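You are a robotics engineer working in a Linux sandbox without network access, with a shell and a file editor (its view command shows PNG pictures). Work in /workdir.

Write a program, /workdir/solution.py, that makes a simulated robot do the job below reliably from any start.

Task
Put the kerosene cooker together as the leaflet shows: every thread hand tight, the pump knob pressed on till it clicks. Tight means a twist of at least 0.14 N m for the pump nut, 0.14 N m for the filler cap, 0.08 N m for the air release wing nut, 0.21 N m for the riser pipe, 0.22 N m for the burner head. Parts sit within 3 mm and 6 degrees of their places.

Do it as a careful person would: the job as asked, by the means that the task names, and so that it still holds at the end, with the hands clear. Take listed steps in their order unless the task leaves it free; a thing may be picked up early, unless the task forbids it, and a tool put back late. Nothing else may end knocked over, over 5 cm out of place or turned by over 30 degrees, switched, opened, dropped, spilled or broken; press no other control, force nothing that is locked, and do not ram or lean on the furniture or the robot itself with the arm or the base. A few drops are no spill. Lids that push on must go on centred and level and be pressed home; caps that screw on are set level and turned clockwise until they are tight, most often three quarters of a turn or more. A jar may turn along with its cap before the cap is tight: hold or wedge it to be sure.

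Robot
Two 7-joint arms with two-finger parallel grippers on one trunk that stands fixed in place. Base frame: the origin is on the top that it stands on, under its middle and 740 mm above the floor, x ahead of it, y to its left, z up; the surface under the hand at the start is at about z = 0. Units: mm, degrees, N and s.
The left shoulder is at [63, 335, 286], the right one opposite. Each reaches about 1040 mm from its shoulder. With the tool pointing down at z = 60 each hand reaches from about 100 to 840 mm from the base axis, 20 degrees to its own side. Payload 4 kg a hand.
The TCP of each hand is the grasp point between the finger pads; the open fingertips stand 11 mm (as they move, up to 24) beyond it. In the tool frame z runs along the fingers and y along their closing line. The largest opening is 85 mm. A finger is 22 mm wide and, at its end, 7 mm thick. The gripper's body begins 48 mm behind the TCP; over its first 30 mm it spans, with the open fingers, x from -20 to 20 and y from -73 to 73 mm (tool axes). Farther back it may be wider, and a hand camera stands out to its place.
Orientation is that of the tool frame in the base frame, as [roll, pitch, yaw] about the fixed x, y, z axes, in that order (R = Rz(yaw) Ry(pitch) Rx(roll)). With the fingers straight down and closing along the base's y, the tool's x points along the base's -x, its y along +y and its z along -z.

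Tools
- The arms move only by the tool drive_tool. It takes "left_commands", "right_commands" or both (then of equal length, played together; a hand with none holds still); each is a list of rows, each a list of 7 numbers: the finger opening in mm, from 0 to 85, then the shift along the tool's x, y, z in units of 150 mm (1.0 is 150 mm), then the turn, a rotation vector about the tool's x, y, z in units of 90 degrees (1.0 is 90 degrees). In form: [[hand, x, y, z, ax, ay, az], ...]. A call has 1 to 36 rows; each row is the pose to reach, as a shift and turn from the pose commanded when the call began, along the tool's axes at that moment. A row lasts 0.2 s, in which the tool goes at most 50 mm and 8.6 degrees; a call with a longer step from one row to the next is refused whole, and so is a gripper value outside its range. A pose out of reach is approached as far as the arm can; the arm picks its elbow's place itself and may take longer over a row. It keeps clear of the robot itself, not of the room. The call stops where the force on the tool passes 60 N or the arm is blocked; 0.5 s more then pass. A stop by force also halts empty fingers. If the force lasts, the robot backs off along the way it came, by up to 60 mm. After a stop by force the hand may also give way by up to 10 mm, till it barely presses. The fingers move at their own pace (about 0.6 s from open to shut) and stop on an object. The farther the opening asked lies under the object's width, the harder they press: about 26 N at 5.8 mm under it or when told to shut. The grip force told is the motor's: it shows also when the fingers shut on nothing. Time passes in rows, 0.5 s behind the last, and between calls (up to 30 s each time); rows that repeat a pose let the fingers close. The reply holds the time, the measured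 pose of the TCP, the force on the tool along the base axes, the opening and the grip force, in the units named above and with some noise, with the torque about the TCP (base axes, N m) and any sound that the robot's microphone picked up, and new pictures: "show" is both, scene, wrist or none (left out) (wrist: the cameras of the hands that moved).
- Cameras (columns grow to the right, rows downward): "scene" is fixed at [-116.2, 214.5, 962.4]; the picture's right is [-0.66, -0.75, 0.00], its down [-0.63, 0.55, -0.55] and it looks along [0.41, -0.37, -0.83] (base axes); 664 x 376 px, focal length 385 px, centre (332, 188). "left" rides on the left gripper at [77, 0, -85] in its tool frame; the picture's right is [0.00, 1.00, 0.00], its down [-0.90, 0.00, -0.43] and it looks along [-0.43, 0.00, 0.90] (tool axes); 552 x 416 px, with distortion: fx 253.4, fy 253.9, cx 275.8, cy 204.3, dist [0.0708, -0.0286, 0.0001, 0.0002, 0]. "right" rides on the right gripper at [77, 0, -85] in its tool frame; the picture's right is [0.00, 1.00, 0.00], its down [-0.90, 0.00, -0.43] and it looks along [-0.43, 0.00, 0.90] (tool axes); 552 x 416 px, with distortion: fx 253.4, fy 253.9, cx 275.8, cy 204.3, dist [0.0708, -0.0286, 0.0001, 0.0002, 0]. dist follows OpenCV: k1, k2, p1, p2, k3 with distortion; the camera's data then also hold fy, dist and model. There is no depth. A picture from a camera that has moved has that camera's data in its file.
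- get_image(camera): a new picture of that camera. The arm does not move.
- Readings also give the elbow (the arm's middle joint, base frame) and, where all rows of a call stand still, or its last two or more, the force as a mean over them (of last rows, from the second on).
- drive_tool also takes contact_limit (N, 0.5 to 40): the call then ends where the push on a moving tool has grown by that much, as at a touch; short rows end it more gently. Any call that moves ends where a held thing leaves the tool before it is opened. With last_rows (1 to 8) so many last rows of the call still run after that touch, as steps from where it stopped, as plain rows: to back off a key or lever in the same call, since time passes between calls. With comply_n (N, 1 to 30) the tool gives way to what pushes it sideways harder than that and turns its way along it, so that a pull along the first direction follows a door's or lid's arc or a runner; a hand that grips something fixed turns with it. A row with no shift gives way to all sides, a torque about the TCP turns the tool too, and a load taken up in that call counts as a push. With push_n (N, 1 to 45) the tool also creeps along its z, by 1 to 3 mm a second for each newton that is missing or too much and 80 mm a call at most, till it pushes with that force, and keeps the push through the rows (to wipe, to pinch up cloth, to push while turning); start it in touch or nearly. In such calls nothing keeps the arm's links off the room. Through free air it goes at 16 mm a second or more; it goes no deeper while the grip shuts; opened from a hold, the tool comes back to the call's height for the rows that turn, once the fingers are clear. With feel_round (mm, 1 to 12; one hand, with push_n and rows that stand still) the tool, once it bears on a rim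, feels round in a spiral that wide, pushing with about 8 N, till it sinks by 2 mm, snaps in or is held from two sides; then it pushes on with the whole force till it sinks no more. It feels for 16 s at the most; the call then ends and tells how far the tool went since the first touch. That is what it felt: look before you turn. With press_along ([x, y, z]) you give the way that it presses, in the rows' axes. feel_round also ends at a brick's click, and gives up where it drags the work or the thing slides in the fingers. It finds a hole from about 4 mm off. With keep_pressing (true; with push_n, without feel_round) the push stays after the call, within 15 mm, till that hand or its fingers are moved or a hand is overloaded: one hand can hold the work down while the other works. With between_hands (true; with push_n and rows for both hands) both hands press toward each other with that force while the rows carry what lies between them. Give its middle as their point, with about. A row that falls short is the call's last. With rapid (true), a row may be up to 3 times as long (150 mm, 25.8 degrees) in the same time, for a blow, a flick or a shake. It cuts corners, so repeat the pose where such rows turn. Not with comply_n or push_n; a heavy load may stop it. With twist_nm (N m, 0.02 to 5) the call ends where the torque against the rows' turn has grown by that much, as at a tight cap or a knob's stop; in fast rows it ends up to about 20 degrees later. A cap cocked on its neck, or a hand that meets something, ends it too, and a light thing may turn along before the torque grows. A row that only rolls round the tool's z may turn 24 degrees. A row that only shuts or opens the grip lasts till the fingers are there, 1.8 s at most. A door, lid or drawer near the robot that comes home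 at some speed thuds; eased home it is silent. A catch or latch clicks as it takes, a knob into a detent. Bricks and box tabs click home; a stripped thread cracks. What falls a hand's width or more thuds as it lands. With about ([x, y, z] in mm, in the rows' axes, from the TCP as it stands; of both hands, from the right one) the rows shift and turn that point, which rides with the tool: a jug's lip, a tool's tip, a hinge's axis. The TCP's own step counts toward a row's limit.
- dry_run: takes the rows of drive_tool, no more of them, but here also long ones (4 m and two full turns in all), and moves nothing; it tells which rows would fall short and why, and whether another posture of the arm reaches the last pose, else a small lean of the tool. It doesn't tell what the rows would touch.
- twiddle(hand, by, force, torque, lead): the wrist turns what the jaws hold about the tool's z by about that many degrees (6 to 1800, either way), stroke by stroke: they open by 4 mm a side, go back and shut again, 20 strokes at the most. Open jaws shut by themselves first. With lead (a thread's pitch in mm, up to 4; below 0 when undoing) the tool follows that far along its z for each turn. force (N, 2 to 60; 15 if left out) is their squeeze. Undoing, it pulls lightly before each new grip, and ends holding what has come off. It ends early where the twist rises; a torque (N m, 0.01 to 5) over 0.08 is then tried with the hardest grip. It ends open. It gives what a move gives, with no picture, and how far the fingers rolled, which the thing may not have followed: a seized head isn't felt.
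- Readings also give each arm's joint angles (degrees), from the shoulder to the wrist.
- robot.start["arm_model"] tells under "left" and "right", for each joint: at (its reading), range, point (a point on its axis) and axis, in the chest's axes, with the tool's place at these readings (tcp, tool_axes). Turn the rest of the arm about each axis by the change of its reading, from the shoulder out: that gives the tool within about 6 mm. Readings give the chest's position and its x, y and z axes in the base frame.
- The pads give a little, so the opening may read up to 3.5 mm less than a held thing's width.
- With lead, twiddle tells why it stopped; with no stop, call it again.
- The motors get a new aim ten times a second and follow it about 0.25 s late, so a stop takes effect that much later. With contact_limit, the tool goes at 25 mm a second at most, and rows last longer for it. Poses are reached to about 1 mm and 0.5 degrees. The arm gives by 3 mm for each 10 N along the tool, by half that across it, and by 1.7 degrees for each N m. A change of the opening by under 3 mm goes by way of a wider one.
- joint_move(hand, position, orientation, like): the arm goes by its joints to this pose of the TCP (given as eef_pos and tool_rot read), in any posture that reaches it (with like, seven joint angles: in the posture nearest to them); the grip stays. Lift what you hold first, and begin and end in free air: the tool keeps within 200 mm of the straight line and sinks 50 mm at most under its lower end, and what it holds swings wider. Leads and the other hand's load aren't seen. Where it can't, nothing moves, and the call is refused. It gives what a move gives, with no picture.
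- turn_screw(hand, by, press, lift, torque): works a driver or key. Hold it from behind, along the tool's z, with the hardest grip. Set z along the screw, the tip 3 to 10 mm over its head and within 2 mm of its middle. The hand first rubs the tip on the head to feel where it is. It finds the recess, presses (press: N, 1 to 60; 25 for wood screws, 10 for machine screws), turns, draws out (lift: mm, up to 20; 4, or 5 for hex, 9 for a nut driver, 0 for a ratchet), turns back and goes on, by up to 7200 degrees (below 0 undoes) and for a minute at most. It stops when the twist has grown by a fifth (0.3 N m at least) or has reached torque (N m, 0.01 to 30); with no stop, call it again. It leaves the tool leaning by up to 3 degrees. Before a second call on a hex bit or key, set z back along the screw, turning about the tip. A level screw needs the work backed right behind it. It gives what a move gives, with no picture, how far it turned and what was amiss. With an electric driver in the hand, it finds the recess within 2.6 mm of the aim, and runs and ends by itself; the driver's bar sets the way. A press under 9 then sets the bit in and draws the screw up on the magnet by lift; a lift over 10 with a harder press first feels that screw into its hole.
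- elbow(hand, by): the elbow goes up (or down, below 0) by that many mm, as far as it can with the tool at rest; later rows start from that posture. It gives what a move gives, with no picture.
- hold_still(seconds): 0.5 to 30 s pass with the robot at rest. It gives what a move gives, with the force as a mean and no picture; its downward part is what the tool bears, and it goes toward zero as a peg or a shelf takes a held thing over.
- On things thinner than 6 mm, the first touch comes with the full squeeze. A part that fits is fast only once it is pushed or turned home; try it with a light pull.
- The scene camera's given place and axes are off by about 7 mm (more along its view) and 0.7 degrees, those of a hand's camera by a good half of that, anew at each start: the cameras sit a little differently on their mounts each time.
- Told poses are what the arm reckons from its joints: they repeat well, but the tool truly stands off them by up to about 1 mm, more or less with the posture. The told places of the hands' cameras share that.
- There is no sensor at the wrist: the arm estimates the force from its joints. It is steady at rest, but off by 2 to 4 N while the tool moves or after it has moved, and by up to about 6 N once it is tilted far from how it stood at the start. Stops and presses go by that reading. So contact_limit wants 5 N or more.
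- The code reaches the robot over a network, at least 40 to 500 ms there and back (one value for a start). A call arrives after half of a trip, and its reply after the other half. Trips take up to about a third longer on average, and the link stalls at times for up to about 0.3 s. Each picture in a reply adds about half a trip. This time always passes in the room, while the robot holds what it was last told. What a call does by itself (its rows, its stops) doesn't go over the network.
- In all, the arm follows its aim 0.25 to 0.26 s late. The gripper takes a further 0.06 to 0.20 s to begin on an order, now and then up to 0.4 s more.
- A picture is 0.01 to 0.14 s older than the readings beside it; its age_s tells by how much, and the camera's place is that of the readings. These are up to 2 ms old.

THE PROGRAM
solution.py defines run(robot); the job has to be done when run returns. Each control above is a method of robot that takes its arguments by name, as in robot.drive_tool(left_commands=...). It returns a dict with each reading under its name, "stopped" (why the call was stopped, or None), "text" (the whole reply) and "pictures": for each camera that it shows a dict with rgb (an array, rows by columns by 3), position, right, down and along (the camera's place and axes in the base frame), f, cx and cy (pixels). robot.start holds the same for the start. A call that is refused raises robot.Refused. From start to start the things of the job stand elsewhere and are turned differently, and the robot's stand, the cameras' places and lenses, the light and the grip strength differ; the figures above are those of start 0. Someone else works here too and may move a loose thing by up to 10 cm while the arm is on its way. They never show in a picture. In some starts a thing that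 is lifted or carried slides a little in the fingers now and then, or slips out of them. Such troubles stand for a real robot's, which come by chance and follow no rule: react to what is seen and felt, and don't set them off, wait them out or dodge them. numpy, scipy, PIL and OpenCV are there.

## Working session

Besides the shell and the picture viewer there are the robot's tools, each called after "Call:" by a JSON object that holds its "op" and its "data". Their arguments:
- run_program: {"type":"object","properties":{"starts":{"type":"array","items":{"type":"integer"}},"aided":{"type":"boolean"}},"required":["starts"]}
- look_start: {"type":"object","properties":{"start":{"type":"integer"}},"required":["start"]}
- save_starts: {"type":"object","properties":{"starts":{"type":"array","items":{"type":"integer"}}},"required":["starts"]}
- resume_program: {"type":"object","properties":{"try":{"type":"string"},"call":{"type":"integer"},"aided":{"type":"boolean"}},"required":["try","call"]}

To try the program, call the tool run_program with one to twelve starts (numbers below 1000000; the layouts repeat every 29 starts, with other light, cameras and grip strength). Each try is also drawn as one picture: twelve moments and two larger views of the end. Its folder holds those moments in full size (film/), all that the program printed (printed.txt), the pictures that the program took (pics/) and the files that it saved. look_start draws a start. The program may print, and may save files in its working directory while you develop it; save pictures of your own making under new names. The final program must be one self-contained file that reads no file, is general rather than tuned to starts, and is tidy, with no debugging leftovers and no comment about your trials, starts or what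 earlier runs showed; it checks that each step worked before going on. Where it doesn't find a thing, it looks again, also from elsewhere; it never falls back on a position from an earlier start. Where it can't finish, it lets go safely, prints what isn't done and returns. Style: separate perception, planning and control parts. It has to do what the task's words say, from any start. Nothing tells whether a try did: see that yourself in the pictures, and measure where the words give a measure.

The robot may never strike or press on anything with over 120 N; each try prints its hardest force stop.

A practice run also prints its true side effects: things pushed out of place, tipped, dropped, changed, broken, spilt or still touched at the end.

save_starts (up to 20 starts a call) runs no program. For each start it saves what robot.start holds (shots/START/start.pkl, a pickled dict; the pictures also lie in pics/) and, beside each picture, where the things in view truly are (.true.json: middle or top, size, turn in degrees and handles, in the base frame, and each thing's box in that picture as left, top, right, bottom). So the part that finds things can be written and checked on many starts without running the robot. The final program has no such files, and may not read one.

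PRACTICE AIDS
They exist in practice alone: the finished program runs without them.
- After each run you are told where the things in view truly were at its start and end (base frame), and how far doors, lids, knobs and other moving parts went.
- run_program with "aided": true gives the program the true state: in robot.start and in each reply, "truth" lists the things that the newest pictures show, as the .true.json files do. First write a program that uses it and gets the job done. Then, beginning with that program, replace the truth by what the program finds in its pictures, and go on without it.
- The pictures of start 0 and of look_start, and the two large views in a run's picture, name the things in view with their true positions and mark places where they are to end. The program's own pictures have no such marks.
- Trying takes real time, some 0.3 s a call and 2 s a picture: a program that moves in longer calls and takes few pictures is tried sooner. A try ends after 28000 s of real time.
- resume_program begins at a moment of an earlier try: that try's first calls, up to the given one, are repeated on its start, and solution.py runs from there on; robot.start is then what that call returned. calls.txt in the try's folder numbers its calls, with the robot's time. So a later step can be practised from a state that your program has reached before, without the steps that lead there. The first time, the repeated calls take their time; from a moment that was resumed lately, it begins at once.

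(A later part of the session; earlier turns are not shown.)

```bash
cd /workdir; cat src/c_kinds.py src/f_kin.py src/g_room.py src/c_hand.py
```

```text
@dataclass(frozen=True)
class Hold:
    """A stretch of a part that the pads can close on, along the z of `frame` and across its y."""
    low: float
    high: float
    width: float
    floor: float                # the fingers stay above this height of the upright part
    frame: tuple = (0, 0)       # its bearing, and how far along its y it lies from the part's axis
    is_round: bool = True
    least: float = 0.2          # the share of it that the pads have to cover


@dataclass(frozen=True)
class Thread:
    travel: float       # from resting on the thread to seated
    pitch: float
    tight: float        # N m


@dataclass(eq=False)
class Kind:
    """A kind of thing. Its frame has the origin under its middle and z up when it stands as in the cooker."""
    name: str
    solids: list
    colour: tuple               # logarithms of green / red and green / blue against grey, and of brightness against the table
    holds: tuple = ()
    rests: tuple = (0,)         # the tilts at which it can lie still
    period: float = 0.0         # the turn about z after which it looks the same; 0 if it is round
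    filling: tuple = ()         # solids that take up room but whose edges can't be foretold
    polished: bool = False      # it shows its own colour only where it doesn't mirror the table

    @cached_property
    def skin(self):
        size = np.ptp(skin_of(self.solids, 10)[0], axis=0).prod() ** (1 / 3)
        return skin_of(self.solids, np.clip(size / 14, 2.0, 5.0))

    @cached_property
    def points(self):
        rims = [solid.edges(np.array([1.0, 2.0, height]), 3.0)[0] for solid in self.solids for height in (-900, 900)]
        return np.concatenate([self.skin[0], *rims, *(solid.skin(3.0)[0] for solid in self.filling)])

    @cached_property
    def hull(self):
        return self.points[ConvexHull(self.points).vertices]

    @cached_property
    def height(self):
        return self.points[:, 2].max()

    @cached_property
    def middle(self):
        return self.height / 2 * Z

    @cached_property
    def radius(self):
        return np.linalg.norm(self.hull - self.middle, axis=1).max()


@dataclass(eq=False)
class Thing:
    kind: Kind
    pose: np.ndarray
    quality: float = 1.0        # how well the pictures bear it out, from 0 to 1
    edges: int = 0              # how many points of its edges they showed
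    views: tuple = ()           # the near views among them

    @property
    def is_level(self):
        return min(tilt_of(self.pose), 180 - tilt_of(self.pose)) < 1

    @property
    def evidence(self):
        return self.quality * self.edges ** 0.3 * (1 if tilt_of(self.pose) < 1 else 0.92)

    @property
    def points(self):
        return carry(self.pose, self.kind.points)

    @property
    def middle(self):
        return carry(self.pose, self.kind.middle)

    @property
    def body(self):
        return self.kind.solids, self.pose


BRASS, WOOD, IRON = (-0.27, 0.75, -0.2), (-0.25, 0.28, -0.27), (-0.02, 0.02, -0.6)
PUMP_AT, FILLER_AT, AIR_AT = (54, 0), (-54, 0), (0, -56)
SOCKETS = [tuple(97 * bearing(45 + 90 * k)[:2]) for k in range(4)]

TANK = Kind("tank", [
    post([(70, 10), (80, 14), (84, 20), (85, 28), (85, 50), (83.5, 57), (79, 63), (70, 68), (50, 73), (25, 76), (1, 77)]),
    post([(14.4, 50), (14.4, 103), (10.5, 103), (10.5, 113), (7.6, 113), (7.6, 52)], PUMP_AT),
    post([(15.6, 50), (15.6, 85), (11.6, 85), (11.6, 95), (8.8, 95), (8.8, 52)], FILLER_AT),
    post([(13, 50), (13, 85.4), (4, 85.4), (4, 93.7)]),
    post([(7.5, 50), (7.5, 85.1), (3, 85.1), (3, 92.4)], AIR_AT),
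    *(post([(9.5, 0), (9.5, 75), (7.6, 75), (6, 73), (6, 20)], at) for at in SOCKETS)], BRASS, period=360)
BOARD = Kind("parts board", [Plate(rectangle(-150, 150, 0, 8), -135, 135)], WOOD, period=180)
STAND = Kind("washer's stand", [Plate(rectangle(-15, 15, 0, 8), -6, 6)], WOOD, period=180)
RACK = Kind("rod holder", [Plate(rectangle(-130, 130, 0, 40), -28, 28)], WOOD, period=180)
RACK_HOLES = [(52.0 * k, 0.0, 6.0) for k in range(-2, 3)]

WASHER = Kind("fibre washer", [Lathe(rectangle(5.5, 12.1, 0, 3))], (-0.56, 0.31, -0.28), (Hold(0, 3, 24.2, -2),))
CUP_OUTLINE = [(6.3, 0), (7.4, 3), (7.4, 9.5), (6.6, 13.5)]
CUP = Kind("plunger's leather cup", [post(CUP_OUTLINE)], (-0.45, 0.25, -0.55))
PLUNGER = Kind("pump plunger", [post([*CUP_OUTLINE, (3, 13.5), (3, 78), (1.8, 80)])], (-0.03, 0.05, -0.2),
               (Hold(60, 78, 6, 58, least=0.12),), (93,))
WING_NUT = Kind("air release wing nut", [post([(6.5, 0), (6.5, 13)]), Plate(rectangle(-12.6, 12.6, 13, 28), -2, 2)], BRASS,
                (Hold(14, 28, 4, 14, is_round=False), Hold(14, 28, 25.2, 1.5, (90, 0), False, 0.12)), (0, 100), 180)
FILLER_CAP = Kind("filler cap", [Lathe([(0, 10), (12, 10), (12, 0), (17.3, 0), (17.3, 14), (14.1, 17), (0, 17)])],
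                  (-1.0, 0.1, -0.7), (Hold(0, 14, 34.6, 4),), (0, 90, 180))
PUMP_NUT = Kind("pump nut", [Lathe([(3.1, 10), (11, 10), (11, 0), (15.9, 0), (15.9, 15), (3.1, 15)])], BRASS,
                (Hold(0, 15, 31.8, 3),), (0, 90, 180))
KNOB = Kind("pump knob", [post([(4, 8), (4, 0), (7.6, 0), (7.6, 8.7), (13, 12.3), (13, 20.3), (9.1, 25)])], (-0.02, 0.02, -0.76),
            (Hold(12.3, 20.3, 26, 9),), (0, 68, 90, 180))
RISER = Kind("riser pipe", [post([(13.6, 0), (13.6, 14), (6.7, 14), (6.7, 46.8), (10.4, 46.8), (10.4, 50), (4.4, 50), (4.4, 63)])],
             BRASS, (Hold(0, 14, 27.2, 3),), (0, 94))
DISH = Kind("priming dish", [Lathe([(5.6, 0), (25, 0), (26, 12.7), (24.5, 12.7), (23.6, 2.7), (5.6, 2.7)])], (-0.54, 0.39, -0.4),
            (Hold(0, 13, 52, 2),), (0, 180))
HEAD = Kind("burner head", [post([(11.6, 0), (11.6, 16), (7, 19)]),
                            post([(24.8, 35.6), (24.8, 46.2), (22.3, 46.2), (22.3, 39), (9.1, 39), (9.1, 52.2)])],
            (-0.2, 0.32, -0.4), (Hold(36, 46, 50, 32),), (0, 71, 162), filling=(post([(10, 18), (17, 25), (17, 36)]),))
INNER_CAP = Kind("inner burner cap", [Lathe([(0, 18), (9.7, 18), (9.7, 0), (13.5, 0), (13.5, 18.4), (8, 20.3), (0, 21)])],
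                 (0.04, 0.0, -0.13), (Hold(0, 18.4, 27, 9),), (0, 90, 180), polished=True)
OUTER_CAP = Kind("outer burner cap", [Lathe([(0, 25), (18, 25), (18, 0), (21, 0), (20.2, 25.6), (12, 28.3), (0, 29)])], IRON,
                 (Hold(0, 26, 42, 12),), (0, 90, 180))
LEG = Kind("cooker leg", [post([(6, 0), (6, 185), (3.5, 185), (3.5, 193), (1, 199)])], (0.22, -0.25, -0.7),
           (Hold(155, 182, 12, 155, least=0.3),), (90,))
PAN_SUPPORT = Kind("pan support", [
    Lathe(rectangle(88, 105, 0, 3)), *(Lathe(rectangle(4, 11, 0, 4), at) for at in SOCKETS),
    *(Plate([(88, 3), (104, 3), (104, 22), (40, 22), (40, 13)], -2, 2, turn(Z, 90 * k)) for k in range(4))], IRON,
    tuple(Hold(13, 22, 64, 8, (0, y), False) for y in (-72, 72)), period=90)
RODS = {LEG: LEG, PLUNGER: CUP}     # each with the piece of it whose colour gives it away when it is astray
SMALL_PARTS = (WASHER, WING_NUT, FILLER_CAP, PUMP_NUT, KNOB, RISER, DISH, HEAD, INNER_CAP, OUTER_CAP)


@dataclass(frozen=True)
class Step:
    """A step of the leaflet; heights are those of the part's foot over the table."""
    kind: Kind
    at: tuple
    entry: float        # clear above what it goes onto
    seat: float         # home
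    thread: Thread = None

    @property
    def place(self):
        return shift(*self.at, self.seat)

    @property
    def needs_force(self):
        return self.thread is not None or self.kind is KNOB

    @property
    def give(self):
        """How far above its seat the part may come to rest when it is merely lowered."""
        return self.thread.travel + 2 if self.thread else {KNOB: 8.5, PLUNGER: 20, LEG: 20}.get(self.kind, 4)


STEPS = (Step(WASHER, (0, 0), 94, 86), Step(PLUNGER, PUMP_AT, 113, 78),
         Step(WING_NUT, AIR_AT, 93, 86, Thread(6.0, 1.0, 0.08)), Step(FILLER_CAP, FILLER_AT, 95, 86, Thread(4.5, 1.5, 0.14)),
         Step(PUMP_NUT, PUMP_AT, 158, 104, Thread(4.5, 1.5, 0.14)), Step(KNOB, PUMP_AT, 158, 149),
         Step(RISER, (0, 0), 94, 89, Thread(4.5, 1.5, 0.21)), Step(DISH, (0, 0), 152, 139),
         Step(HEAD, (0, 0), 152, 141, Thread(5.0, 1.5, 0.22)), Step(INNER_CAP, (0, 0), 193, 181), Step(OUTER_CAP, (0, 0), 202, 181),
         *(Step(LEG, at, 75, 30) for at in SOCKETS), Step(PAN_SUPPORT, (0, 0), 229, 216))


class Linkage:
    """The kinematics of one arm: a shoulder, an elbow and a wrist, with the elbow kept on top."""

    MARGINS = np.array([5, 5, 5, 5, 8, 4, 8])

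    def __init__(self, model, chest):
        points, axes = np.array(model["point"]) + chest, unit(model["axis"])
        tool = pose_of(np.array(model["tcp"]) + chest, Rotation.from_matrix(np.array(model["tool_axes"]).T).as_matrix())
        self.shoulder = np.array([*points[0, :2], points[1, 2]])
        self.foot = self.shoulder * [1, 1, 0]
        self.upper, self.fore = np.linalg.norm(points[3] - points[1]), np.linalg.norm(points[5] - points[3])
        self.hand = np.linalg.norm(tool[:3, 3] - points[5])
        self.low, self.high = np.array(model["range"]).T + np.outer([1, -1], self.MARGINS)
        self.signs, reached = np.zeros(7), np.eye(4)
        for k, (axis, angle) in enumerate(zip(axes, model["at"])):
            own = Y if k % 2 else Z
            self.signs[k] = np.sign(axis @ reached[:3, :3] @ own)
            reached = reached @ turn(own, self.signs[k] * angle)
        self.flange = reached[:3, :3].T @ tool[:3, :3]

    def solve(self, pose):
        """The joint angles for a pose of the tool, or None."""
        reach = pose[:3, 3] - self.hand * pose[:3, 2] - self.shoulder
        span, out = np.linalg.norm(reach), math.hypot(reach[0], reach[1])
        bend = (span ** 2 - self.upper ** 2 - self.fore ** 2) / (2 * self.upper * self.fore)
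        if abs(bend) > 0.97 or out < 90:
            return None
        bend, swing = math.acos(bend), math.atan2(reach[1], reach[0])
        lean = math.atan2(out, reach[2]) - math.atan2(self.fore * math.sin(bend), self.upper + self.fore * math.cos(bend))
        (c, s), (cp, sp) = (math.cos(swing), math.sin(swing)), (math.cos(lean + bend), math.sin(lean + bend))
        rest = np.array([[c * cp, s * cp, -sp], [-s, c, 0], [c * sp, s * sp, cp]]) @ pose[:3, :3] @ self.flange.T
        side = 1 if rest[0, 2] > -0.3 * abs(rest[1, 2]) else -1
        joints = self.signs * np.degrees([
            swing, lean, 0, bend, math.atan2(side * rest[1, 2], side * rest[0, 2]),
            side * math.acos(np.clip(rest[2, 2], -1, 1)), math.atan2(side * rest[2, 1], -side * rest[2, 0])])
        return joints if (joints >= self.low).all() and (joints <= self.high).all() else None

    def bones(self, joints):
        """The shoulder, elbow and wrist, and the pose of the tool."""
        reached, points = pose_of(self.shoulder), []
        for k, (angle, length) in enumerate(zip(self.signs * joints, (0, self.upper, 0, self.fore, 0, self.hand, 0))):
            reached = reached @ turn(Y if k % 2 else Z, angle) @ shift(z=length)
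            points.append(reached[:3, 3])
        return np.array(points[0:5:2]), reached @ pose_of(axes=self.flange)


class Room:
    """What stands in the hands' way: the things that are known, and the space that no picture shows to be free."""

    CELL, CORNER, SHAPE = 10.0, np.array([-500.0, -1250.0]), (165, 250)
    TALL, UNSEEN = 275.0, 700.0     # the heights to allow for on the table and beyond it

    def __init__(self, feet):
        self.cells = self.CORNER + self.CELL * lattice(*map(np.arange, self.SHAPE))
        self.ceiling = np.full(len(self.cells), self.UNSEEN)
        self.sightings = np.zeros(len(self.cells), int)
        self.feet = np.array([*feet, (0, 0, 0)])
        self.explain(self.feet, 90)
        self.things = []
        self.refresh()

    def carve(self, view):
        """Wherever a line of sight reaches the bare table, the space above that line is free."""
        near = np.flatnonzero(np.linalg.norm(self.cells - view.eye[:2], axis=1) < 750)
        for level in (250, 200, 150, 100, 60, 30, 15, 0):
            if level < view.eye[2] - 60:
                free = near[sample(view.bare, view.project(np.c_[self.cells[near], np.full(len(near), level)])) > 250]
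                self.ceiling[free] = np.minimum(self.ceiling[free], level)
                self.sightings[free] += level == 0
        under_hand = np.linalg.norm(self.cells - view.tool[:2, 3], axis=1) < 135
        self.ceiling[under_hand] = np.minimum(self.ceiling[under_hand], self.TALL)

    def explain(self, points, margin):
        """Take whatever hides the table near these points to be something known."""
        self.ceiling[cKDTree(points[:, :2]).query(self.cells, distance_upper_bound=margin)[0] < margin] = 0

    def add(self, *things):
        for thing in things:
            self.things.append(thing)
            if thing.quality > LIKELY or thing.kind not in SMALL_PARTS:
                self.explain(thing.points, 22)
        self.refresh()

    def remove(self, *things):
        self.things = [thing for thing in self.things if thing not in things]
        self.refresh()

    def apart_from(self, thing):
        return [other for other in self.things if other is not thing]

    def refresh(self, without=None):
        """Gather the obstacles anew, leaving out the thing that is being handled."""
        self.cloud = np.concatenate([[(0, 0, -100)], *(thing.points for thing in self.apart_from(without))])
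        self.cloud = self.cloud[np.abs(self.cloud[:, 2]) > 2]
        self.tree = cKDTree(self.cloud)
        self.inland = np.full(len(self.cells), -1.0)    # how far each cell lies inside the outline of the table
        table = ndimage.binary_opening((self.sightings > 1).reshape(self.SHAPE), iterations=2).ravel()
        if table.any():
            sides = ConvexHull(self.cells[table]).equations
            self.inland = -(self.cells @ sides[:, :2].T + sides[:, 2]).max(1)
        heights = np.minimum(self.ceiling, np.where(self.inland > 10, self.TALL, self.UNSEEN))
        self.heights = ndimage.maximum_filter(ndimage.minimum_filter(heights.reshape(self.SHAPE), 2), 3).ravel()

    def index(self, points):
        index = np.round((np.asarray(points)[..., :2] - self.CORNER) / self.CELL).astype(int)
        return np.ravel_multi_index(tuple(index.T), self.SHAPE, mode="clip")

    def trespass(self, points):
        """How many of the points lie in space that isn't known to be free."""
        return int((points[:, 2] < self.heights[self.index(points)]).sum())

    def gaps(self, points, most):
        """How far each point is from the known things and the table."""
        return np.minimum(self.tree.query(points, distance_upper_bound=most)[0], np.clip(points[:, 2], 0, most))

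    def clearance(self, tool, width):
        """The gap between the hand and the nearest known thing, up to 20 mm."""
        local = carry(inverse(tool), self.cloud)
        local = local[(np.abs(local[:, :2]) < 120).all(1) & (local[:, 2] < 45)]
        return min([20.0] + [plate.distance(local).min() for plate in hand_solids(width) if len(local)])

    def height_around(self, point, radius):
        return self.cloud[np.linalg.norm(self.cloud[:, :2] - point[:2], axis=1) < radius, 2].max(initial=0)

    def open_ground(self):
        """A test of whether a part not yet known might lie at a spot."""
        tall = ndimage.binary_dilation(ndimage.binary_opening(self.heights.reshape(self.SHAPE) >= 150, np.ones((9, 9)))).ravel()
        taken = cKDTree(np.concatenate([self.feet, *(thing.points for thing in self.things if thing.kind not in (BOARD, STAND)
                                                     and thing.quality > LIKELY - 0.1 * (thing.kind not in SMALL_PARTS))])[:, :2])
        return lambda spot: (self.inland[self.index(spot)] > -15 and not tall[self.index(spot)] and taken.query(spot[:2])[0] > 5
                             and cdist([spot], self.feet).min() > 42)

    def elbow_room(self):
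        """How far each cell is from anything on the table, from the board's edge and from the table's."""
        floor = floor_under(np.c_[self.cells, np.zeros(len(self.cells))], self.things).reshape(self.SHAPE)
        taken = (self.heights > 0) | (self.inland < 30) | (ndimage.morphological_gradient(floor, 2) > 0).ravel()
        taken[self.index(self.cloud[self.cloud[:, 2] > BOARD.height + 1])] = True
        taken |= cdist(self.cells, self.feet[:, :2]).min(1) < 90
        return self.CELL * ndimage.distance_transform_edt(~taken.reshape(self.SHAPE)).ravel()


def fingertip(width):
    """How far the fingertips stand beyond the tool's centre at an opening."""
    return 24.2 - 57.15 + math.sqrt(57.15 ** 2 - (width / 2 - 5) ** 2)


def both_sides(outline, depth):
    return [Plate(outline, -depth, depth, turn(Z, side)) for side in (90, -90)]


def pads(width):
    tip = fingertip(width)
    return both_sides(rectangle(width / 2 + 0.15, width / 2 + 6.8, tip - 37.1, tip), 10.85)


def fingers(width):
    """The fingers, their links and the palm, in the tool's frame."""
    y, tip, wide = width / 2, fingertip(width), 62 + width / 8
    return (both_sides([(y, tip - 38), (y + 14, tip - 38), (y + 12, tip - 14), (y + 7, tip), (y, tip)], 11)
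            + both_sides([(5, -78), (wide, -78), (wide, -62), (y + 31, tip - 46), (y + 13, tip - 35), (y + 1, tip - 38)], 20)
            + [Plate(rectangle(-20, 20, -78, -48), -38, 38)])


WRIST = [Plate([47 * bearing(45 * k + 22.5)[:2] for k in range(8)], 78, 340, turn(X, -90)),
         Plate(rectangle(-54, 100, -130, -76), -19, 19), Plate(rectangle(30, 76, -172, -128), -48, 48)]


@lru_cache(maxsize=None)
def hand_solids(width):
    return fingers(width) + WRIST


@lru_cache(maxsize=None)
def hand_points(width):
    """Points all over the hand, with its camera and wrist."""
    return np.concatenate([skin_of(hand_solids(width), 24)[0], *(plate.corners for plate in hand_solids(width))])


def hand_down(position, camera_side):
    """The tool's pose with the fingers down and the camera on the side of that bearing."""
    return shift(*position) @ turn(Z, camera_side) @ turn(X, 180)
```

```bash
cd /workdir; cat src/e_find.py
```

```text
SURE, LIKELY, FAIR, DOUBTFUL, MISSING = 0.52, 0.4, 0.33, 0.25, 0.13     # grades of a thing's quality


def likeness(colours, colour):
    """How well colours fit one that glare may wash out or shade deepen, from 0 to 1."""
    tint = np.array(colour[:2])
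    depth = np.clip(colours[..., :2] @ tint / (tint @ tint), 0.55, 1.35)
    off = np.linalg.norm(colours[..., :2] - depth[..., None] * tint, axis=-1) / (0.08 + 0.11 * np.linalg.norm(tint))
    return np.exp(-0.5 * off ** 2 - 0.5 * ((colours[..., 2] - colour[2]) / 0.65) ** 2)


def surroundings(colours, radius):
    """The median of the colours around each pixel."""
    return (cv2.medianBlur(np.uint8(np.clip(colours * 80 + 128, 0, 255)), 2 * radius + 1) - 127.5) / 80


class Chart:
    """Pictures laid out on the table around a point, as seen from above."""

    def __init__(self, views, middle, radius, step=3.0):
        self.views, self.step = views, step
        count = len(span(radius, step))
        self.cells = (lattice(span(radius, step), span(radius, step), [0]) + [*middle[:2], 0]).reshape(count, count, 3)

    def layers(self, height):
        """For each view: the rows and columns that it covers, their colours, and which of them it shows well."""
        for view in self.views:
            steep = np.linalg.norm(self.cells[..., :2] - view.eye[:2], axis=-1) < 1.25 * (view.eye[2] - height)
            if steep.sum() > 100:
                window = ndimage.find_objects(steep.astype(int))[0]
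                pixels = view.project(self.cells[window] + height * Z)
                yield window, sample(view.colour, pixels), steep[window] & view.shows(pixels)

    def blend(self, height, measure):
        """The mean of a measure over the views, in which the lower values count more: what one view hides, another shows."""
        total, weight = np.zeros((2, *self.cells.shape[:2]), np.float32)
        for window, colours, shown in self.layers(height):
            total[window] += shown * np.sqrt(measure(colours, shown))
            weight[window] += shown
        return (total / (weight + 0.15)) ** 2

    def oddness(self, colours, shown):
        """How much each cell differs from its surroundings."""
        filled = np.where(shown[..., None], colours, colours[tuple(ndimage.distance_transform_edt(~shown, return_indices=True)[1])])
        return contrast(colours, surroundings(filled, int(42 / self.step)), (0.16, 0.16, 0.4))

    def peaks(self, score, apart, least):
        tops = np.argwhere((score == ndimage.maximum_filter(score, int(2 * apart / self.step))) & (score > least))
        return [(score[tuple(top)], self.cells[tuple(top)]) for top in tops]

    def outline_poses(self, kind, height, period):
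        """The two poses in which the outline of a large thing best covers its colour, and nothing else of that colour."""
        alike = self.blend(height, lambda colours, _: likeness(colours, kind.colour))
        half, found = int((kind.radius + 25) / self.step), []
        for spin in np.arange(0, period, 5):
            pose = turn(Z, spin)
            inside = np.zeros((2 * half + 1,) * 2, np.uint8)
            inside[tuple(np.round(carry(pose, kind.points)[:, :2] / self.step).astype(int).T + half)] = 1
            inside = cv2.morphologyEx(inside, cv2.MORPH_CLOSE, disc(2))
            rim = cv2.dilate(inside, disc(int(18 / self.step))) - inside
            score = cv2.filter2D(alike, -1, np.float32(inside / inside.sum() - 0.7 * rim / rim.sum()), borderType=cv2.BORDER_CONSTANT)
            found += [(value, shift(*cell) @ pose) for value, cell in self.peaks(score, 60, 0.5 * score.max() + 0.01)]
        poses = []
        for _, pose in sorted(found, key=lambda entry: -entry[0]):
            if all(flat_distance(carry(pose, kind.middle), carry(other, kind.middle)) > 60 for other in poses):
                poses.append(pose)
        return poses[:2]


def floor_under(points, scenery, kinds=(BOARD,)):
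    """The height of the table, or of the flat things of some kinds, under each point."""
    floor = np.zeros(len(points))
    for thing in scenery:
        if thing.kind in kinds:
            floor[thing.kind.solids[0].distance(carry(inverse(thing.pose), points) * [1, 1, 0] + Z) < 0] = thing.kind.height
    return floor


def settled(kind, pose, scenery):
    """The pose raised or lowered until the thing touches the table or the board."""
    points = carry(pose, kind.points)
    return shift(z=(floor_under(points, scenery) - points[:, 2]).max()) @ pose


def lies_flat(thing, scenery):
    """Whether a thing is so low that only fingertips that touch the ground can catch it."""
    return (thing.points[:, 2] - floor_under(thing.points, scenery)).max() < 5


def blockers(view, kind, pose, scenery):
    """The bodies that may stand between a camera and a thing."""
    sight = beads([carry(pose, kind.middle), view.eye], 15)
    return [thing.body for thing in scenery if thing.kind not in (BOARD, STAND)
            and np.linalg.norm(sight - thing.middle, axis=1).min() < thing.kind.radius + kind.radius]


def best_views(views, kind, pose, scenery, count):
    """The views that show most of a thing, favouring near ones and different directions."""
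    points, worth = carry(pose, kind.hull[::max(1, len(kind.hull) // 24)]), {}
    for view in views:
        seen = view.shows(view.project(points)) & (carry(inverse(view.pose), points)[:, 2] > 30)
        if seen.mean() > 0.4:
            seen &= ~hidden(points, view.eye, blockers(view, kind, pose, scenery))
            worth[view] = seen.mean() ** 2 / np.linalg.norm(view.eye - points.mean(0))
    chosen = []
    while worth and len(chosen) < count:
        chosen.append(max(worth, key=worth.get))
        worth = {view: value * min(1.0, 0.6 + angle_between(view.eye - points.mean(0), chosen[-1].eye - points.mean(0)) / 60)
                 for view, value in worth.items() if view is not chosen[-1] and value > 0.3 * worth[chosen[-1]]}
    return chosen


def slide_to_edges(views, kind, pose, reach, scenery):
    """The pose shifted along the table to where its edges fit best, and how well they do."""
    pixel = max(np.linalg.norm(view.eye - pose[:3, 3]) / view.focal[0] for view in views)
    step = max(1.5 * pixel, reach / 14)
    trials = shifted(pose, lattice(span(reach, step), span(reach, step), [0]))
    spacing = max(3.0, kind.radius / pixel / 8)
    sums, counts = zip(*(edge_match(view, kind.solids, pose, trials, blockers(view, kind, pose, scenery), spacing) for view in views))
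    match = sum(sums) / (sum(counts) + 10)
    if kind.polished:
        match += 0.5 * np.mean([sheen_match(view, kind, pose, trials) for view in views], axis=0)
    return trials[np.argmax(match)], match.max()


def colour_match(views, kind, pose, scenery):
    """The share of a thing's visible surface that has its colour."""
    every = max(1, len(kind.skin[0]) // 250)
    points, normals = carry(pose, kind.skin[0][::every]), kind.skin[1][::every] @ pose[:3, :3].T
    total = weight = 0.0
    for view in views:
        facing, pixels = (unit(view.eye - points) * normals).sum(1), view.project(points)
        rgb = sample(view.rgb, pixels)
        seen = (facing > 0.3) & view.shows(pixels) & (rgb.min(1) < 235)
        seen[seen] = ~hidden((points + 0.3 * normals)[seen], view.eye, [(kind.solids, pose), *blockers(view, kind, pose, scenery)])
        glaring = rgb[seen].max(1) > 245
        total += facing[seen] @ np.maximum(likeness(sample(view.colour, pixels[seen]), kind.colour), 0.35 * glaring)
        weight += facing[seen].sum()
    return (total + 1) / (weight + 4)


def refine(views, kind, pose, scenery, slack, sigmas=(2.5, 1.5, 1.0, 0.8), pivot=None):
    """Fit a thing's pose to the pictures; `slack` gives its freedom along and about the base's axes."""
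    centre = shift(*carry(pose, kind.middle if pivot is None else pivot))
    front = {view: blockers(view, kind, pose, scenery) for view in views}

    def moved(values):
        return centre @ nudge(values) @ inverse(centre) @ pose

    fit = fit_edges(lambda values: [(view, kind.solids, moved(values), front[view]) for view in views], np.zeros(6), slack, sigmas)
    return moved(fit.values), fit


def appraise(views, kind, pose, scenery, slack, piece=None, **options):
    """The thing at its fitted pose; its quality joins what its edges and its colour say, and whether it could lie there."""
    pose, fit = refine(views, kind, pose, scenery, slack, **options)
    if kind.polished:
        colour = np.clip(0.2 + 1.35 * np.mean([sheen_match(view, kind, pose, pose[None])[0] for view in views]), 0.2, 1.15)
    else:
        colour = min(1.0, 0.35 + 1.3 * colour_match(views, piece or kind, pose, scenery))
    sunk = np.mean(floor_under(carry(pose, kind.hull), scenery) > carry(pose, kind.hull)[:, 2] + 5) if kind in SMALL_PARTS else 0
    return Thing(kind, pose, colour * fit.support * fit.count / (fit.count + 15) * (0.75 if sunk > 0.1 else 1), fit.count)


def board_edge(kind, spot, scenery):
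    """The share of the ground around a part that is board, and the direction in which that lies."""
    reach = np.linalg.norm(kind.hull[kind.hull[:, 2] < 1, :2], axis=1).max() + 8
    ring = np.array([bearing(side) for side in range(0, 360, 6)])
    raised = floor_under(spot + reach * ring, scenery) > 0
    return raised.mean(), unit(ring[raised].sum(0))


def level_poses(kind, spot, scenery):
    """The ways in which a part may stand at a spot, upright or upside down."""
    share, _ = board_edge(kind, spot, scenery)
    floors = [0.0] * bool(share < 1) + [BOARD.height] * bool(share > 0)
    if kind is WASHER and share > 0:
        floors.append(BOARD.height + STAND.height)
    spins = np.arange(0, kind.period, 20) if kind.period else [0]
    return [shift(*spot[:2], floor + kind.middle[2]) @ turn(Z, spin) @ turn(X, tilt) @ shift(*-kind.middle)
            for tilt in kind.rests if tilt in (0, 180) for spin in spins for floor in floors]


def odd_poses(kind, spot, scenery):
    """The ways in which a part may lie on its side at a spot, or lean on the board's edge."""
    ways = [turn(Z, spin) @ turn(X, tilt) for tilt in kind.rests if tilt not in (0, 180)
            for spin in np.linspace(0, 360, int(1.1 * kind.radius), endpoint=False)]
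    share, uphill = board_edge(kind, spot, scenery)
    if 0 < share < 0.65:
        ways += [turn(np.cross(uphill, Z), tilt) for tilt in (11, 18, 26)]
    return [settled(kind, shift(*spot[:2]) @ axes @ shift(*-kind.middle), scenery) for axes in ways]


def identify(views, kind, spot, scenery, level):
    """The best account of a small part near a spot, standing level or not; None if there is none."""
    views = best_views(views, kind, settled(kind, shift(*spot[:2]), scenery), scenery, 4)
    poses = (level_poses if level else odd_poses)(kind, spot * [1, 1, 0], scenery) if views else []
    reach = 14 + kind.radius * (0.45 if level else 0.1)
    trials = sorted((slide_to_edges(views, kind, pose, reach, scenery) for pose in poses), key=lambda trial: -trial[1])
    slack = [3, 3, 0.3, 0.01, 0.01, 12] if level else [3, 3, 1.5, 6, 6, 12]
    return likeliest(appraise(views, kind, pose, scenery, slack) for pose, match in trials[:3] if match > max(0.1, 0.75 * trials[0][1]))


def credible(thing):
    """Whether the pictures show a thing well enough; thin rods show few edges."""
    return thing.quality > (DOUBTFUL if thing.kind in RODS else FAIR)


def likeliest(things):
    return max(filter(None, things), key=lambda thing: thing.evidence, default=None)


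def find_large(views, chart, kind, scenery, known=()):
    """The likeliest pose of a large thing that stands level on the table, or None; it may still be at a known one."""
    height, spins = {TANK: (55, span(180, 6)), BOARD: (8, span(6, 2)), RACK: (38, span(6, 2)), PAN_SUPPORT: (4, span(45, 5))}[kind]
    things = []
    for pose in (*known, *chart.outline_poses(kind, height, 90 if kind is TANK else kind.period)):
        seen = best_views(views, kind, pose, scenery, 5)
        if seen:
            pose = max((slide_to_edges(seen[:3], kind, pose @ turn(Z, spin), 18, scenery) for spin in spins), key=lambda trial: trial[1])[0]
            things.append(appraise(seen, kind, pose, scenery, [4, 4, 0.01, 0.01, 0.01, 3], sigmas=(3, 2, 1.5, 1, 0.8)))
    return max(things, key=lambda thing: thing.quality, default=None)


def in_rack(thing, scenery):
    """Whether a rod stands in a hole of the rod holder."""
    return any(cdist([thing.pose[:3, 3]], carry(rack.pose, RACK_HOLES)).min() < 10 for rack in scenery if rack.kind is RACK)


def standing_rod(views, kind, foot, scenery):
    """The account of a rod that stands in a hole, or None."""
    pose = shift(*foot)
    views = best_views(views, kind, pose, scenery, 4)
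    if not views:
        return None
    leans = np.array([pose @ turn([*lean, 0]) for lean in lattice(span(5, 0.5), span(5, 0.5))])
    match = sum(edge_match(view, kind.solids, pose, leans, blockers(view, kind, pose, scenery), 4)[0] for view in views)
    best = np.argmax(match * (1 - 0.03 * np.array([tilt_of(lean) for lean in leans])))
    return appraise(views, kind, leans[best], scenery, [1.5, 1.5, 0.3, 1, 1, 0.01], pivot=(0, 0, 0))


def find_rods(views, rack, scenery, earlier):
    """What stands in each hole of the rod holder; where the pictures don't show that, what did earlier, or else perhaps a leg."""
    rods, unmoved = [], any(thing.kind is RACK and flat_distance(thing.middle, rack.middle) < 8 for thing in earlier)
    for foot in carry(rack.pose, RACK_HOLES):
        accounts = [standing_rod(views, kind, foot, scenery) for kind in RODS]
        rod = all(accounts) and likeliest(accounts)
        if rod and rod.quality > DOUBTFUL:
            rods.append(rod)
        elif not rod or rod.quality > MISSING or rod.edges < 60:
            rods += [old for old in earlier if old.kind in RODS and flat_distance(old.middle, foot) < 20] if unmoved else [Thing(LEG, shift(*foot), 0.0)]
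    return rods


class RodSighting:
    """Where in space the views agree on something slender that isn't known yet, and on its having a rod's colour."""

    def __init__(self, views, kind, scenery):
        self.length, self.maps = kind.height, {}
        self.known = cKDTree(np.concatenate([thing.points for thing in scenery if thing.quality > 0]))
        self.others = cKDTree(np.concatenate([thing.points for thing in scenery if thing.quality > 0 and thing.kind not in (BOARD, RACK)]))
        for view in views:
            slender = contrast(view.colour, surroundings(view.colour, 12), (0.12, 0.12, 0.25)) * (view.open > 0)
            self.maps[view] = np.float32(np.dstack([slender, cv2.GaussianBlur(slender * likeness(view.colour, RODS[kind].colour), (0, 0), 2.5)]))

    def agreement(self, points):
        total, weight = np.zeros((*points.shape[:-1], 2)), np.zeros(points.shape[:-1])
        for view, image in self.maps.items():
            steep = np.linalg.norm(points[..., :2] - view.eye[:2], axis=-1) < 1.5 * (view.eye[2] - points[..., 2])
            pixels = view.project(points[steep])
            total[steep] += np.sqrt(sample(image, pixels))
            weight[steep] += view.shows(pixels)
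        return (total / (weight[..., None] + 0.7)) ** 2

    def is_new(self, points):
        return self.others.query(points, distance_upper_bound=7)[0] > 7

    def seeds(self, middle, radius, count):
        """Separate points on lines of sight to the colour, each where the other views bear it out best."""
        found = []
        for view, image in self.maps.items():
            coloured = np.ascontiguousarray(image[..., 1])
            tops = np.argwhere((coloured == cv2.dilate(coloured, disc(3))) & (coloured > 0.15))
            tops = tops[np.argsort(-coloured[tuple(tops.T)])[:200], ::-1]
            rays = np.stack([view.on_plane(tops, height) for height in np.arange(5, min(0.7 * self.length, view.eye[2] - 30), 2)], 1)
            found.append(rays[np.arange(len(rays)), self.agreement(rays)[..., 1].argmax(1)])
        points = np.concatenate(found)
        scores = self.agreement(points)[:, 1] * self.is_new(points) * (np.linalg.norm(points[:, :2] - middle[:2], axis=1) < radius)
        for _ in range(count):
            if scores.max(initial=0) > 0.05:
                seed = points[np.argmax(scores)]
                scores[np.linalg.norm(points - seed, axis=1) < 0.2 * self.length] = 0
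                yield seed

    def line_through(self, seed, slopes):
        """The middle and direction of the best stretch of a rod's length through a point that rests on something with both halves."""
        slope, spin = np.radians(lattice(slopes, np.arange(0, 360, 3))).T
        ways = np.c_[np.cos(slope) * np.cos(spin), np.cos(slope) * np.sin(spin), np.sin(slope)]
        points = seed + span(self.length, self.length / 12)[:, None] * ways[:, None]
        scores = np.where(points[..., 2] < 0, -1, self.agreement(points).sum(-1) * self.is_new(points))
        rests = ndimage.minimum_filter1d(np.minimum(self.known.query(points, distance_upper_bound=12)[0], points[..., 2]), 5, axis=1) < 12
        scores = ndimage.uniform_filter1d(scores, 13, axis=1, mode="constant") * np.roll(rests, 4, axis=1) * np.roll(rests, -4, axis=1)
        best = np.unravel_index(np.argmax(scores), scores.shape)
        return points[best], ways[best[0]]


def rod_poses(kind, sighting, seed, scenery):
    """The ways in which a rod may stand, lie or lean so that it passes through a point."""
    def along(centre, way, tilt):
        return shift(*centre) @ turn(Z, heading(way)) @ turn(Y, tilt) @ shift(*-kind.middle)

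    foot = seed * [1, 1, 0] + floor_under(seed[None], scenery, (BOARD, RACK)) * Z
    centre, way = sighting.line_through(foot + 5 * Z, [0])
    poses = [shift(*foot), *(settled(kind, along(centre, end, kind.rests[0]), scenery) for end in (way, -way))]
    if kind is LEG:
        centre, way = sighting.line_through(seed, np.arange(3, 72, 3))
        poses += [along(centre, end, angle_between(end, Z)) for end in (way, -way)]
    return poses


def fit_rod(views, kind, pose, scenery):
    """The account of a rod near a pose, outside the rod holder."""
    if tilt_of(pose) < 10:
        pose = slide_to_edges(views, kind, pose, 10, scenery)[0]
        return appraise(views, kind, pose, scenery, [3, 3, 0.3, 0.3, 0.3, 0.01], RODS[kind], pivot=(0, 0, 0))
    free = 0.3 if abs(tilt_of(pose) - kind.rests[0]) < 1 else 3
    middle = shift(*carry(pose, kind.middle))
    pose = max((slide_to_edges(views, kind, middle @ turn(Z, spin) @ inverse(middle) @ pose, 10, scenery) for spin in span(6, 3)),
               key=lambda trial: trial[1])[0]
    trials = shifted(pose, np.outer(span(0.15 * kind.height, 1), pose[:3, 2]))
    match = sum(edge_match(view, kind.solids, pose, trials, blockers(view, kind, pose, scenery), 1.5)[0] for view in views)
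    return appraise(views, kind, trials[np.argmax(match)], scenery, [3, 3, free, free, free, 3], RODS[kind], sigmas=(4, 2.5, 1.5, 1, 0.8))


def find_stray_rod(views, kind, middle, radius, scenery):
    """The likeliest pose of a rod within a radius of a point, other than the known ones; or None."""
    sighting, things = RodSighting(views, kind, scenery), []
    for seed in sighting.seeds(middle, radius, 12):
        for pose in rod_poses(kind, sighting, seed, scenery):
            seen = best_views(views, kind, pose, scenery, 4)
            things += [fit_rod(seen, kind, pose, scenery)] if seen else []
    return likeliest(thing for thing in things if sighting.is_new(thing.middle) and thing.points[:, 2].min() > -6)


def find_small(views, chart, kinds, scenery, is_open, mirages):
    """Match small parts to the places where something of their colour stands out from the table or the board.

    A match counts for less far from the parts board, and where a mirage of its kind was seen before."""
    def plausibility(kind, spot):
        astray = min((flat_distance(spot, thing.middle) for thing in scenery if thing.kind is BOARD), default=0)
        doubts = sum(mirage.kind is kind and flat_distance(mirage.middle, spot) < 35 for mirage in mirages)
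        return 0.7 ** (doubts + np.clip((astray - 400) / 250, 0, 1))

    def account(kind, spot, level):
        thing = identify(views, kind, spot, scenery, level)
        if thing:
            thing.quality *= plausibility(kind, thing.middle)
        return thing

    def blurred(height, measure, size):
        return cv2.GaussianBlur(chart.blend(height, measure), (0, 0), size / chart.step)

    odd, untried = {height: blurred(height, chart.oddness, 7) for height in (10, 24)}, {}
    for kind in kinds:
        alike = {height: blurred(height, lambda colours, _: likeness(colours, kind.colour), 5) for height in odd}
        peaks = chart.peaks(np.maximum(*(odd[height] * alike[height] for height in odd)), 20, 0.03)
        spots = [cell for _, cell in sorted(peaks, key=lambda peak: -peak[0] * plausibility(kind, peak[1]) ** 2) if is_open(cell)]
        untried[kind] = {True: spots, False: spots}
    found, offers = [], []
    for level, count, least in ((True, 7, SURE), (False, 5, SURE), (True, 20, LIKELY), (False, 8, DOUBTFUL)):
        for kind in kinds:
            if all(thing.kind is not kind for thing in found):
                free = [spot for spot in untried[kind][level]
                        if all(flat_distance(spot, thing.middle) > 0.6 * thing.kind.radius + 8 for thing in found)]
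                offers += [account(kind, spot, level) for spot in free[:count]]
                untried[kind][level] = free[count:]
        for offer in sorted(filter(None, offers), key=lambda thing: -thing.quality):
            if offer.quality > least and not any(offer.kind is thing.kind or overlap(offer, thing) for thing in found):
                found.append(offer)
    return found


def overlap(a, b):
    """Whether two small things are too near each other for both to be real."""
    return flat_distance(a.middle, b.middle) < 0.5 * (a.kind.radius + b.kind.radius)


def stand_under(thing, scenery):
    """The little stand that a washer lies on, if it does and that isn't known yet."""
    is_raised = thing.kind is WASHER and BOARD.height + 4 < thing.pose[2, 3] < 2 * BOARD.height + 4
    if not is_raised or any(other.kind is STAND and overlap(other, thing) for other in scenery):
        return []
    return [Thing(STAND, pose_of((*thing.middle[:2], BOARD.height), board.pose[:3, :3])) for board in scenery if board.kind is BOARD]


def find_again(views, thing, scenery):
    """The account that near views give of a part at the place where it is thought to be, or None."""
    kind, pose = thing.kind, thing.pose
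    if kind in RODS and in_rack(thing, scenery):
        return standing_rod(views, kind, pose[:3, 3], scenery)
    if kind in RODS:
        same = fit_rod(views, kind, pose, scenery)
        return likeliest([same, same.quality < SURE and len(views) > 1 and find_stray_rod(views, kind, thing.middle, kind.radius + 20, scenery)])
    slack = [3, 3, 0.3, 0.01, 0.01, 5] if thing.is_level or kind is PAN_SUPPORT else [3, 3, 1.5, 4, 4, 5]
    same, rival = appraise(views, kind, slide_to_edges(views, kind, pose, 10, scenery)[0], scenery, slack), None
    if kind in SMALL_PARTS:
        rival = identify(views, kind, thing.middle, scenery, True)
        if not thing.is_level or likeliest([same, rival]).quality < SURE + 0.1 or 0 < board_edge(kind, thing.middle, scenery)[0] < 1:
            rival = likeliest([rival, identify(views, kind, thing.middle, scenery, False)])
    return rival if rival and rival.evidence > same.evidence * (1 + 0.7 * np.clip(thing.quality - LIKELY, 0, 0.35)) else same


def follow_up(view, thing, scenery):
    """The part as a new near view shows it, along with the earlier ones unless it was moved since; None if it is gone."""
    views = (*thing.views[-3:], view)
    seen = find_again(views, thing, scenery)
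    if seen and thing.views:
        latest = appraise([view], thing.kind, seen.pose, scenery, [0.5, 0.5, 0.3, 0.01, 0.01, 0.01]).quality
        alone = find_again([view], thing, scenery) if latest < LIKELY else None
        if latest < MISSING or alone and alone.quality > max(LIKELY, 1.8 * latest):
            seen, views = alone, (view,)
    unmoved = bool(seen) and np.linalg.norm(seen.middle - thing.middle) < 4
    if not seen or seen.quality < LIKELY - unmoved * (0.05 + 0.1 * thing.quality):
        return None
    return Thing(seen.kind, seen.pose, max(seen.quality, unmoved * thing.quality), seen.edges, views)


def find_in_hand(view, kind, held, scenery):
    """The account of a part between the pads, in the tool's frame: as it was, slid downward, or turned."""
    def appraised(trials, slack):
        pose = trials[np.argmax(edge_match(view, kind.solids, view.tool @ held, view.tool @ trials, (), 3)[0])]
        fit = fit_edges(lambda v: [(view, kind.solids, view.tool @ nudge(v) @ pose, front)], np.zeros(6), slack, (2, 1.2, 0.8, 0.8), swell=0.3)
        return Thing(kind, nudge(fit.values) @ pose, fit.support, fit.count)

    front, down = blockers(view, kind, view.tool @ held, scenery), unit(-view.tool[2, :3] * [1, 0, 1])
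    lean, pitch = 0.15 if kind.radius > 38 else 0.01, min(2.5, 100 / kind.radius)
    pivots = lattice(span(6, 1), np.arange(-8, 17), span(8 * pitch, pitch))
    steady = appraised(held[None], [0.3, 0.3, 0.3, lean, lean, lean])
    slid = appraised(shifted(held, np.outer(np.arange(0 if kind in RODS else -3, 16, 0.5), down)), [0.2, 0.3, 0.8, lean, lean, lean])
    turned = appraised(np.array([shift(x, 0, z) @ turn(Y, angle) @ held for x, z, angle in pivots]), [1, 0.3, 1, lean, 1, lean])
    chance = 1 / math.sqrt(steady.edges + 1)
    handicaps = {steady: 0.02 if kind is LEG else 0, slid: 0 if kind is LEG else 0.5 * chance, turned: 0.2 if kind in RODS else 1.2 * chance}
    return max(handicaps, key=lambda thing: thing.quality - handicaps[thing])


def find_cooker(view, tank, parts, others):
    """The account of the tank, near its last pose; `parts` are on it, each as (kind, pose on the tank)."""
    def moved(start, values):
        return start @ shift(*values[:3]) @ turn(Z, values[3])

    def appraised(start):
        def scene(values):
            bodies = [(kind.solids, moved(start, values) @ place) for kind, place in [(TANK, np.eye(4)), *parts]]
            return [(view, *body, others + bodies[:k] + bodies[k + 1:]) for k, body in enumerate(bodies)]

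        fit = fit_edges(scene, np.zeros(4), [2, 2, 0.2, 1.5], spacing=3.5)
        return Thing(TANK, moved(start, fit.values), fit.support, fit.count)

    tank = shift(z=-tank[2, 3]) @ tank
    found = appraised(tank)
    for reach, turns in ((14, span(12, 2)), (110, span(45, 5))):
        if found.quality < LIKELY:
            spots = lattice(span(reach - 14, 28), span(reach - 14, 28), [0])
            trials = [slide_to_edges([view], TANK, shift(*spot) @ tank @ turn(Z, spin), 14, []) for spot in spots for spin in turns]
            found = max(found, appraised(max(trials, key=lambda trial: trial[1])[0]), key=lambda thing: thing.quality)
    return found


def find_on_cooker(views, kind, seat, scenery):
    """The account of a part that should be on its seat, where it may stand too high or be turned."""
    def matches_at(pose):
        trials = shifted(pose, lattice([0], [0], np.arange(17.0)))
        sums, counts = zip(*(edge_match(view, kind.solids, pose, trials, blockers(view, kind, seat, scenery), 3) for view in views))
        return sum(sums) / (sum(counts) + 10)

    turned = [seat @ turn(Z, spin) for spin in (span(90, 10) if kind.period == 180 else [0])]
    matches = np.array([matches_at(pose) for pose in turned])
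    spin, lift = np.unravel_index(np.argmax(matches), matches.shape)
    home, high = (appraise(views, kind, pose, scenery, [0.7, 0.7, 1, 1, 1, 4], pivot=(0, 0, 0))
                  for pose in (turned[np.argmax(matches[:, :2].max(1))], shift(z=lift) @ turned[spin]))
    return high if high.quality > 1.15 * home.quality + 0.03 else home
```

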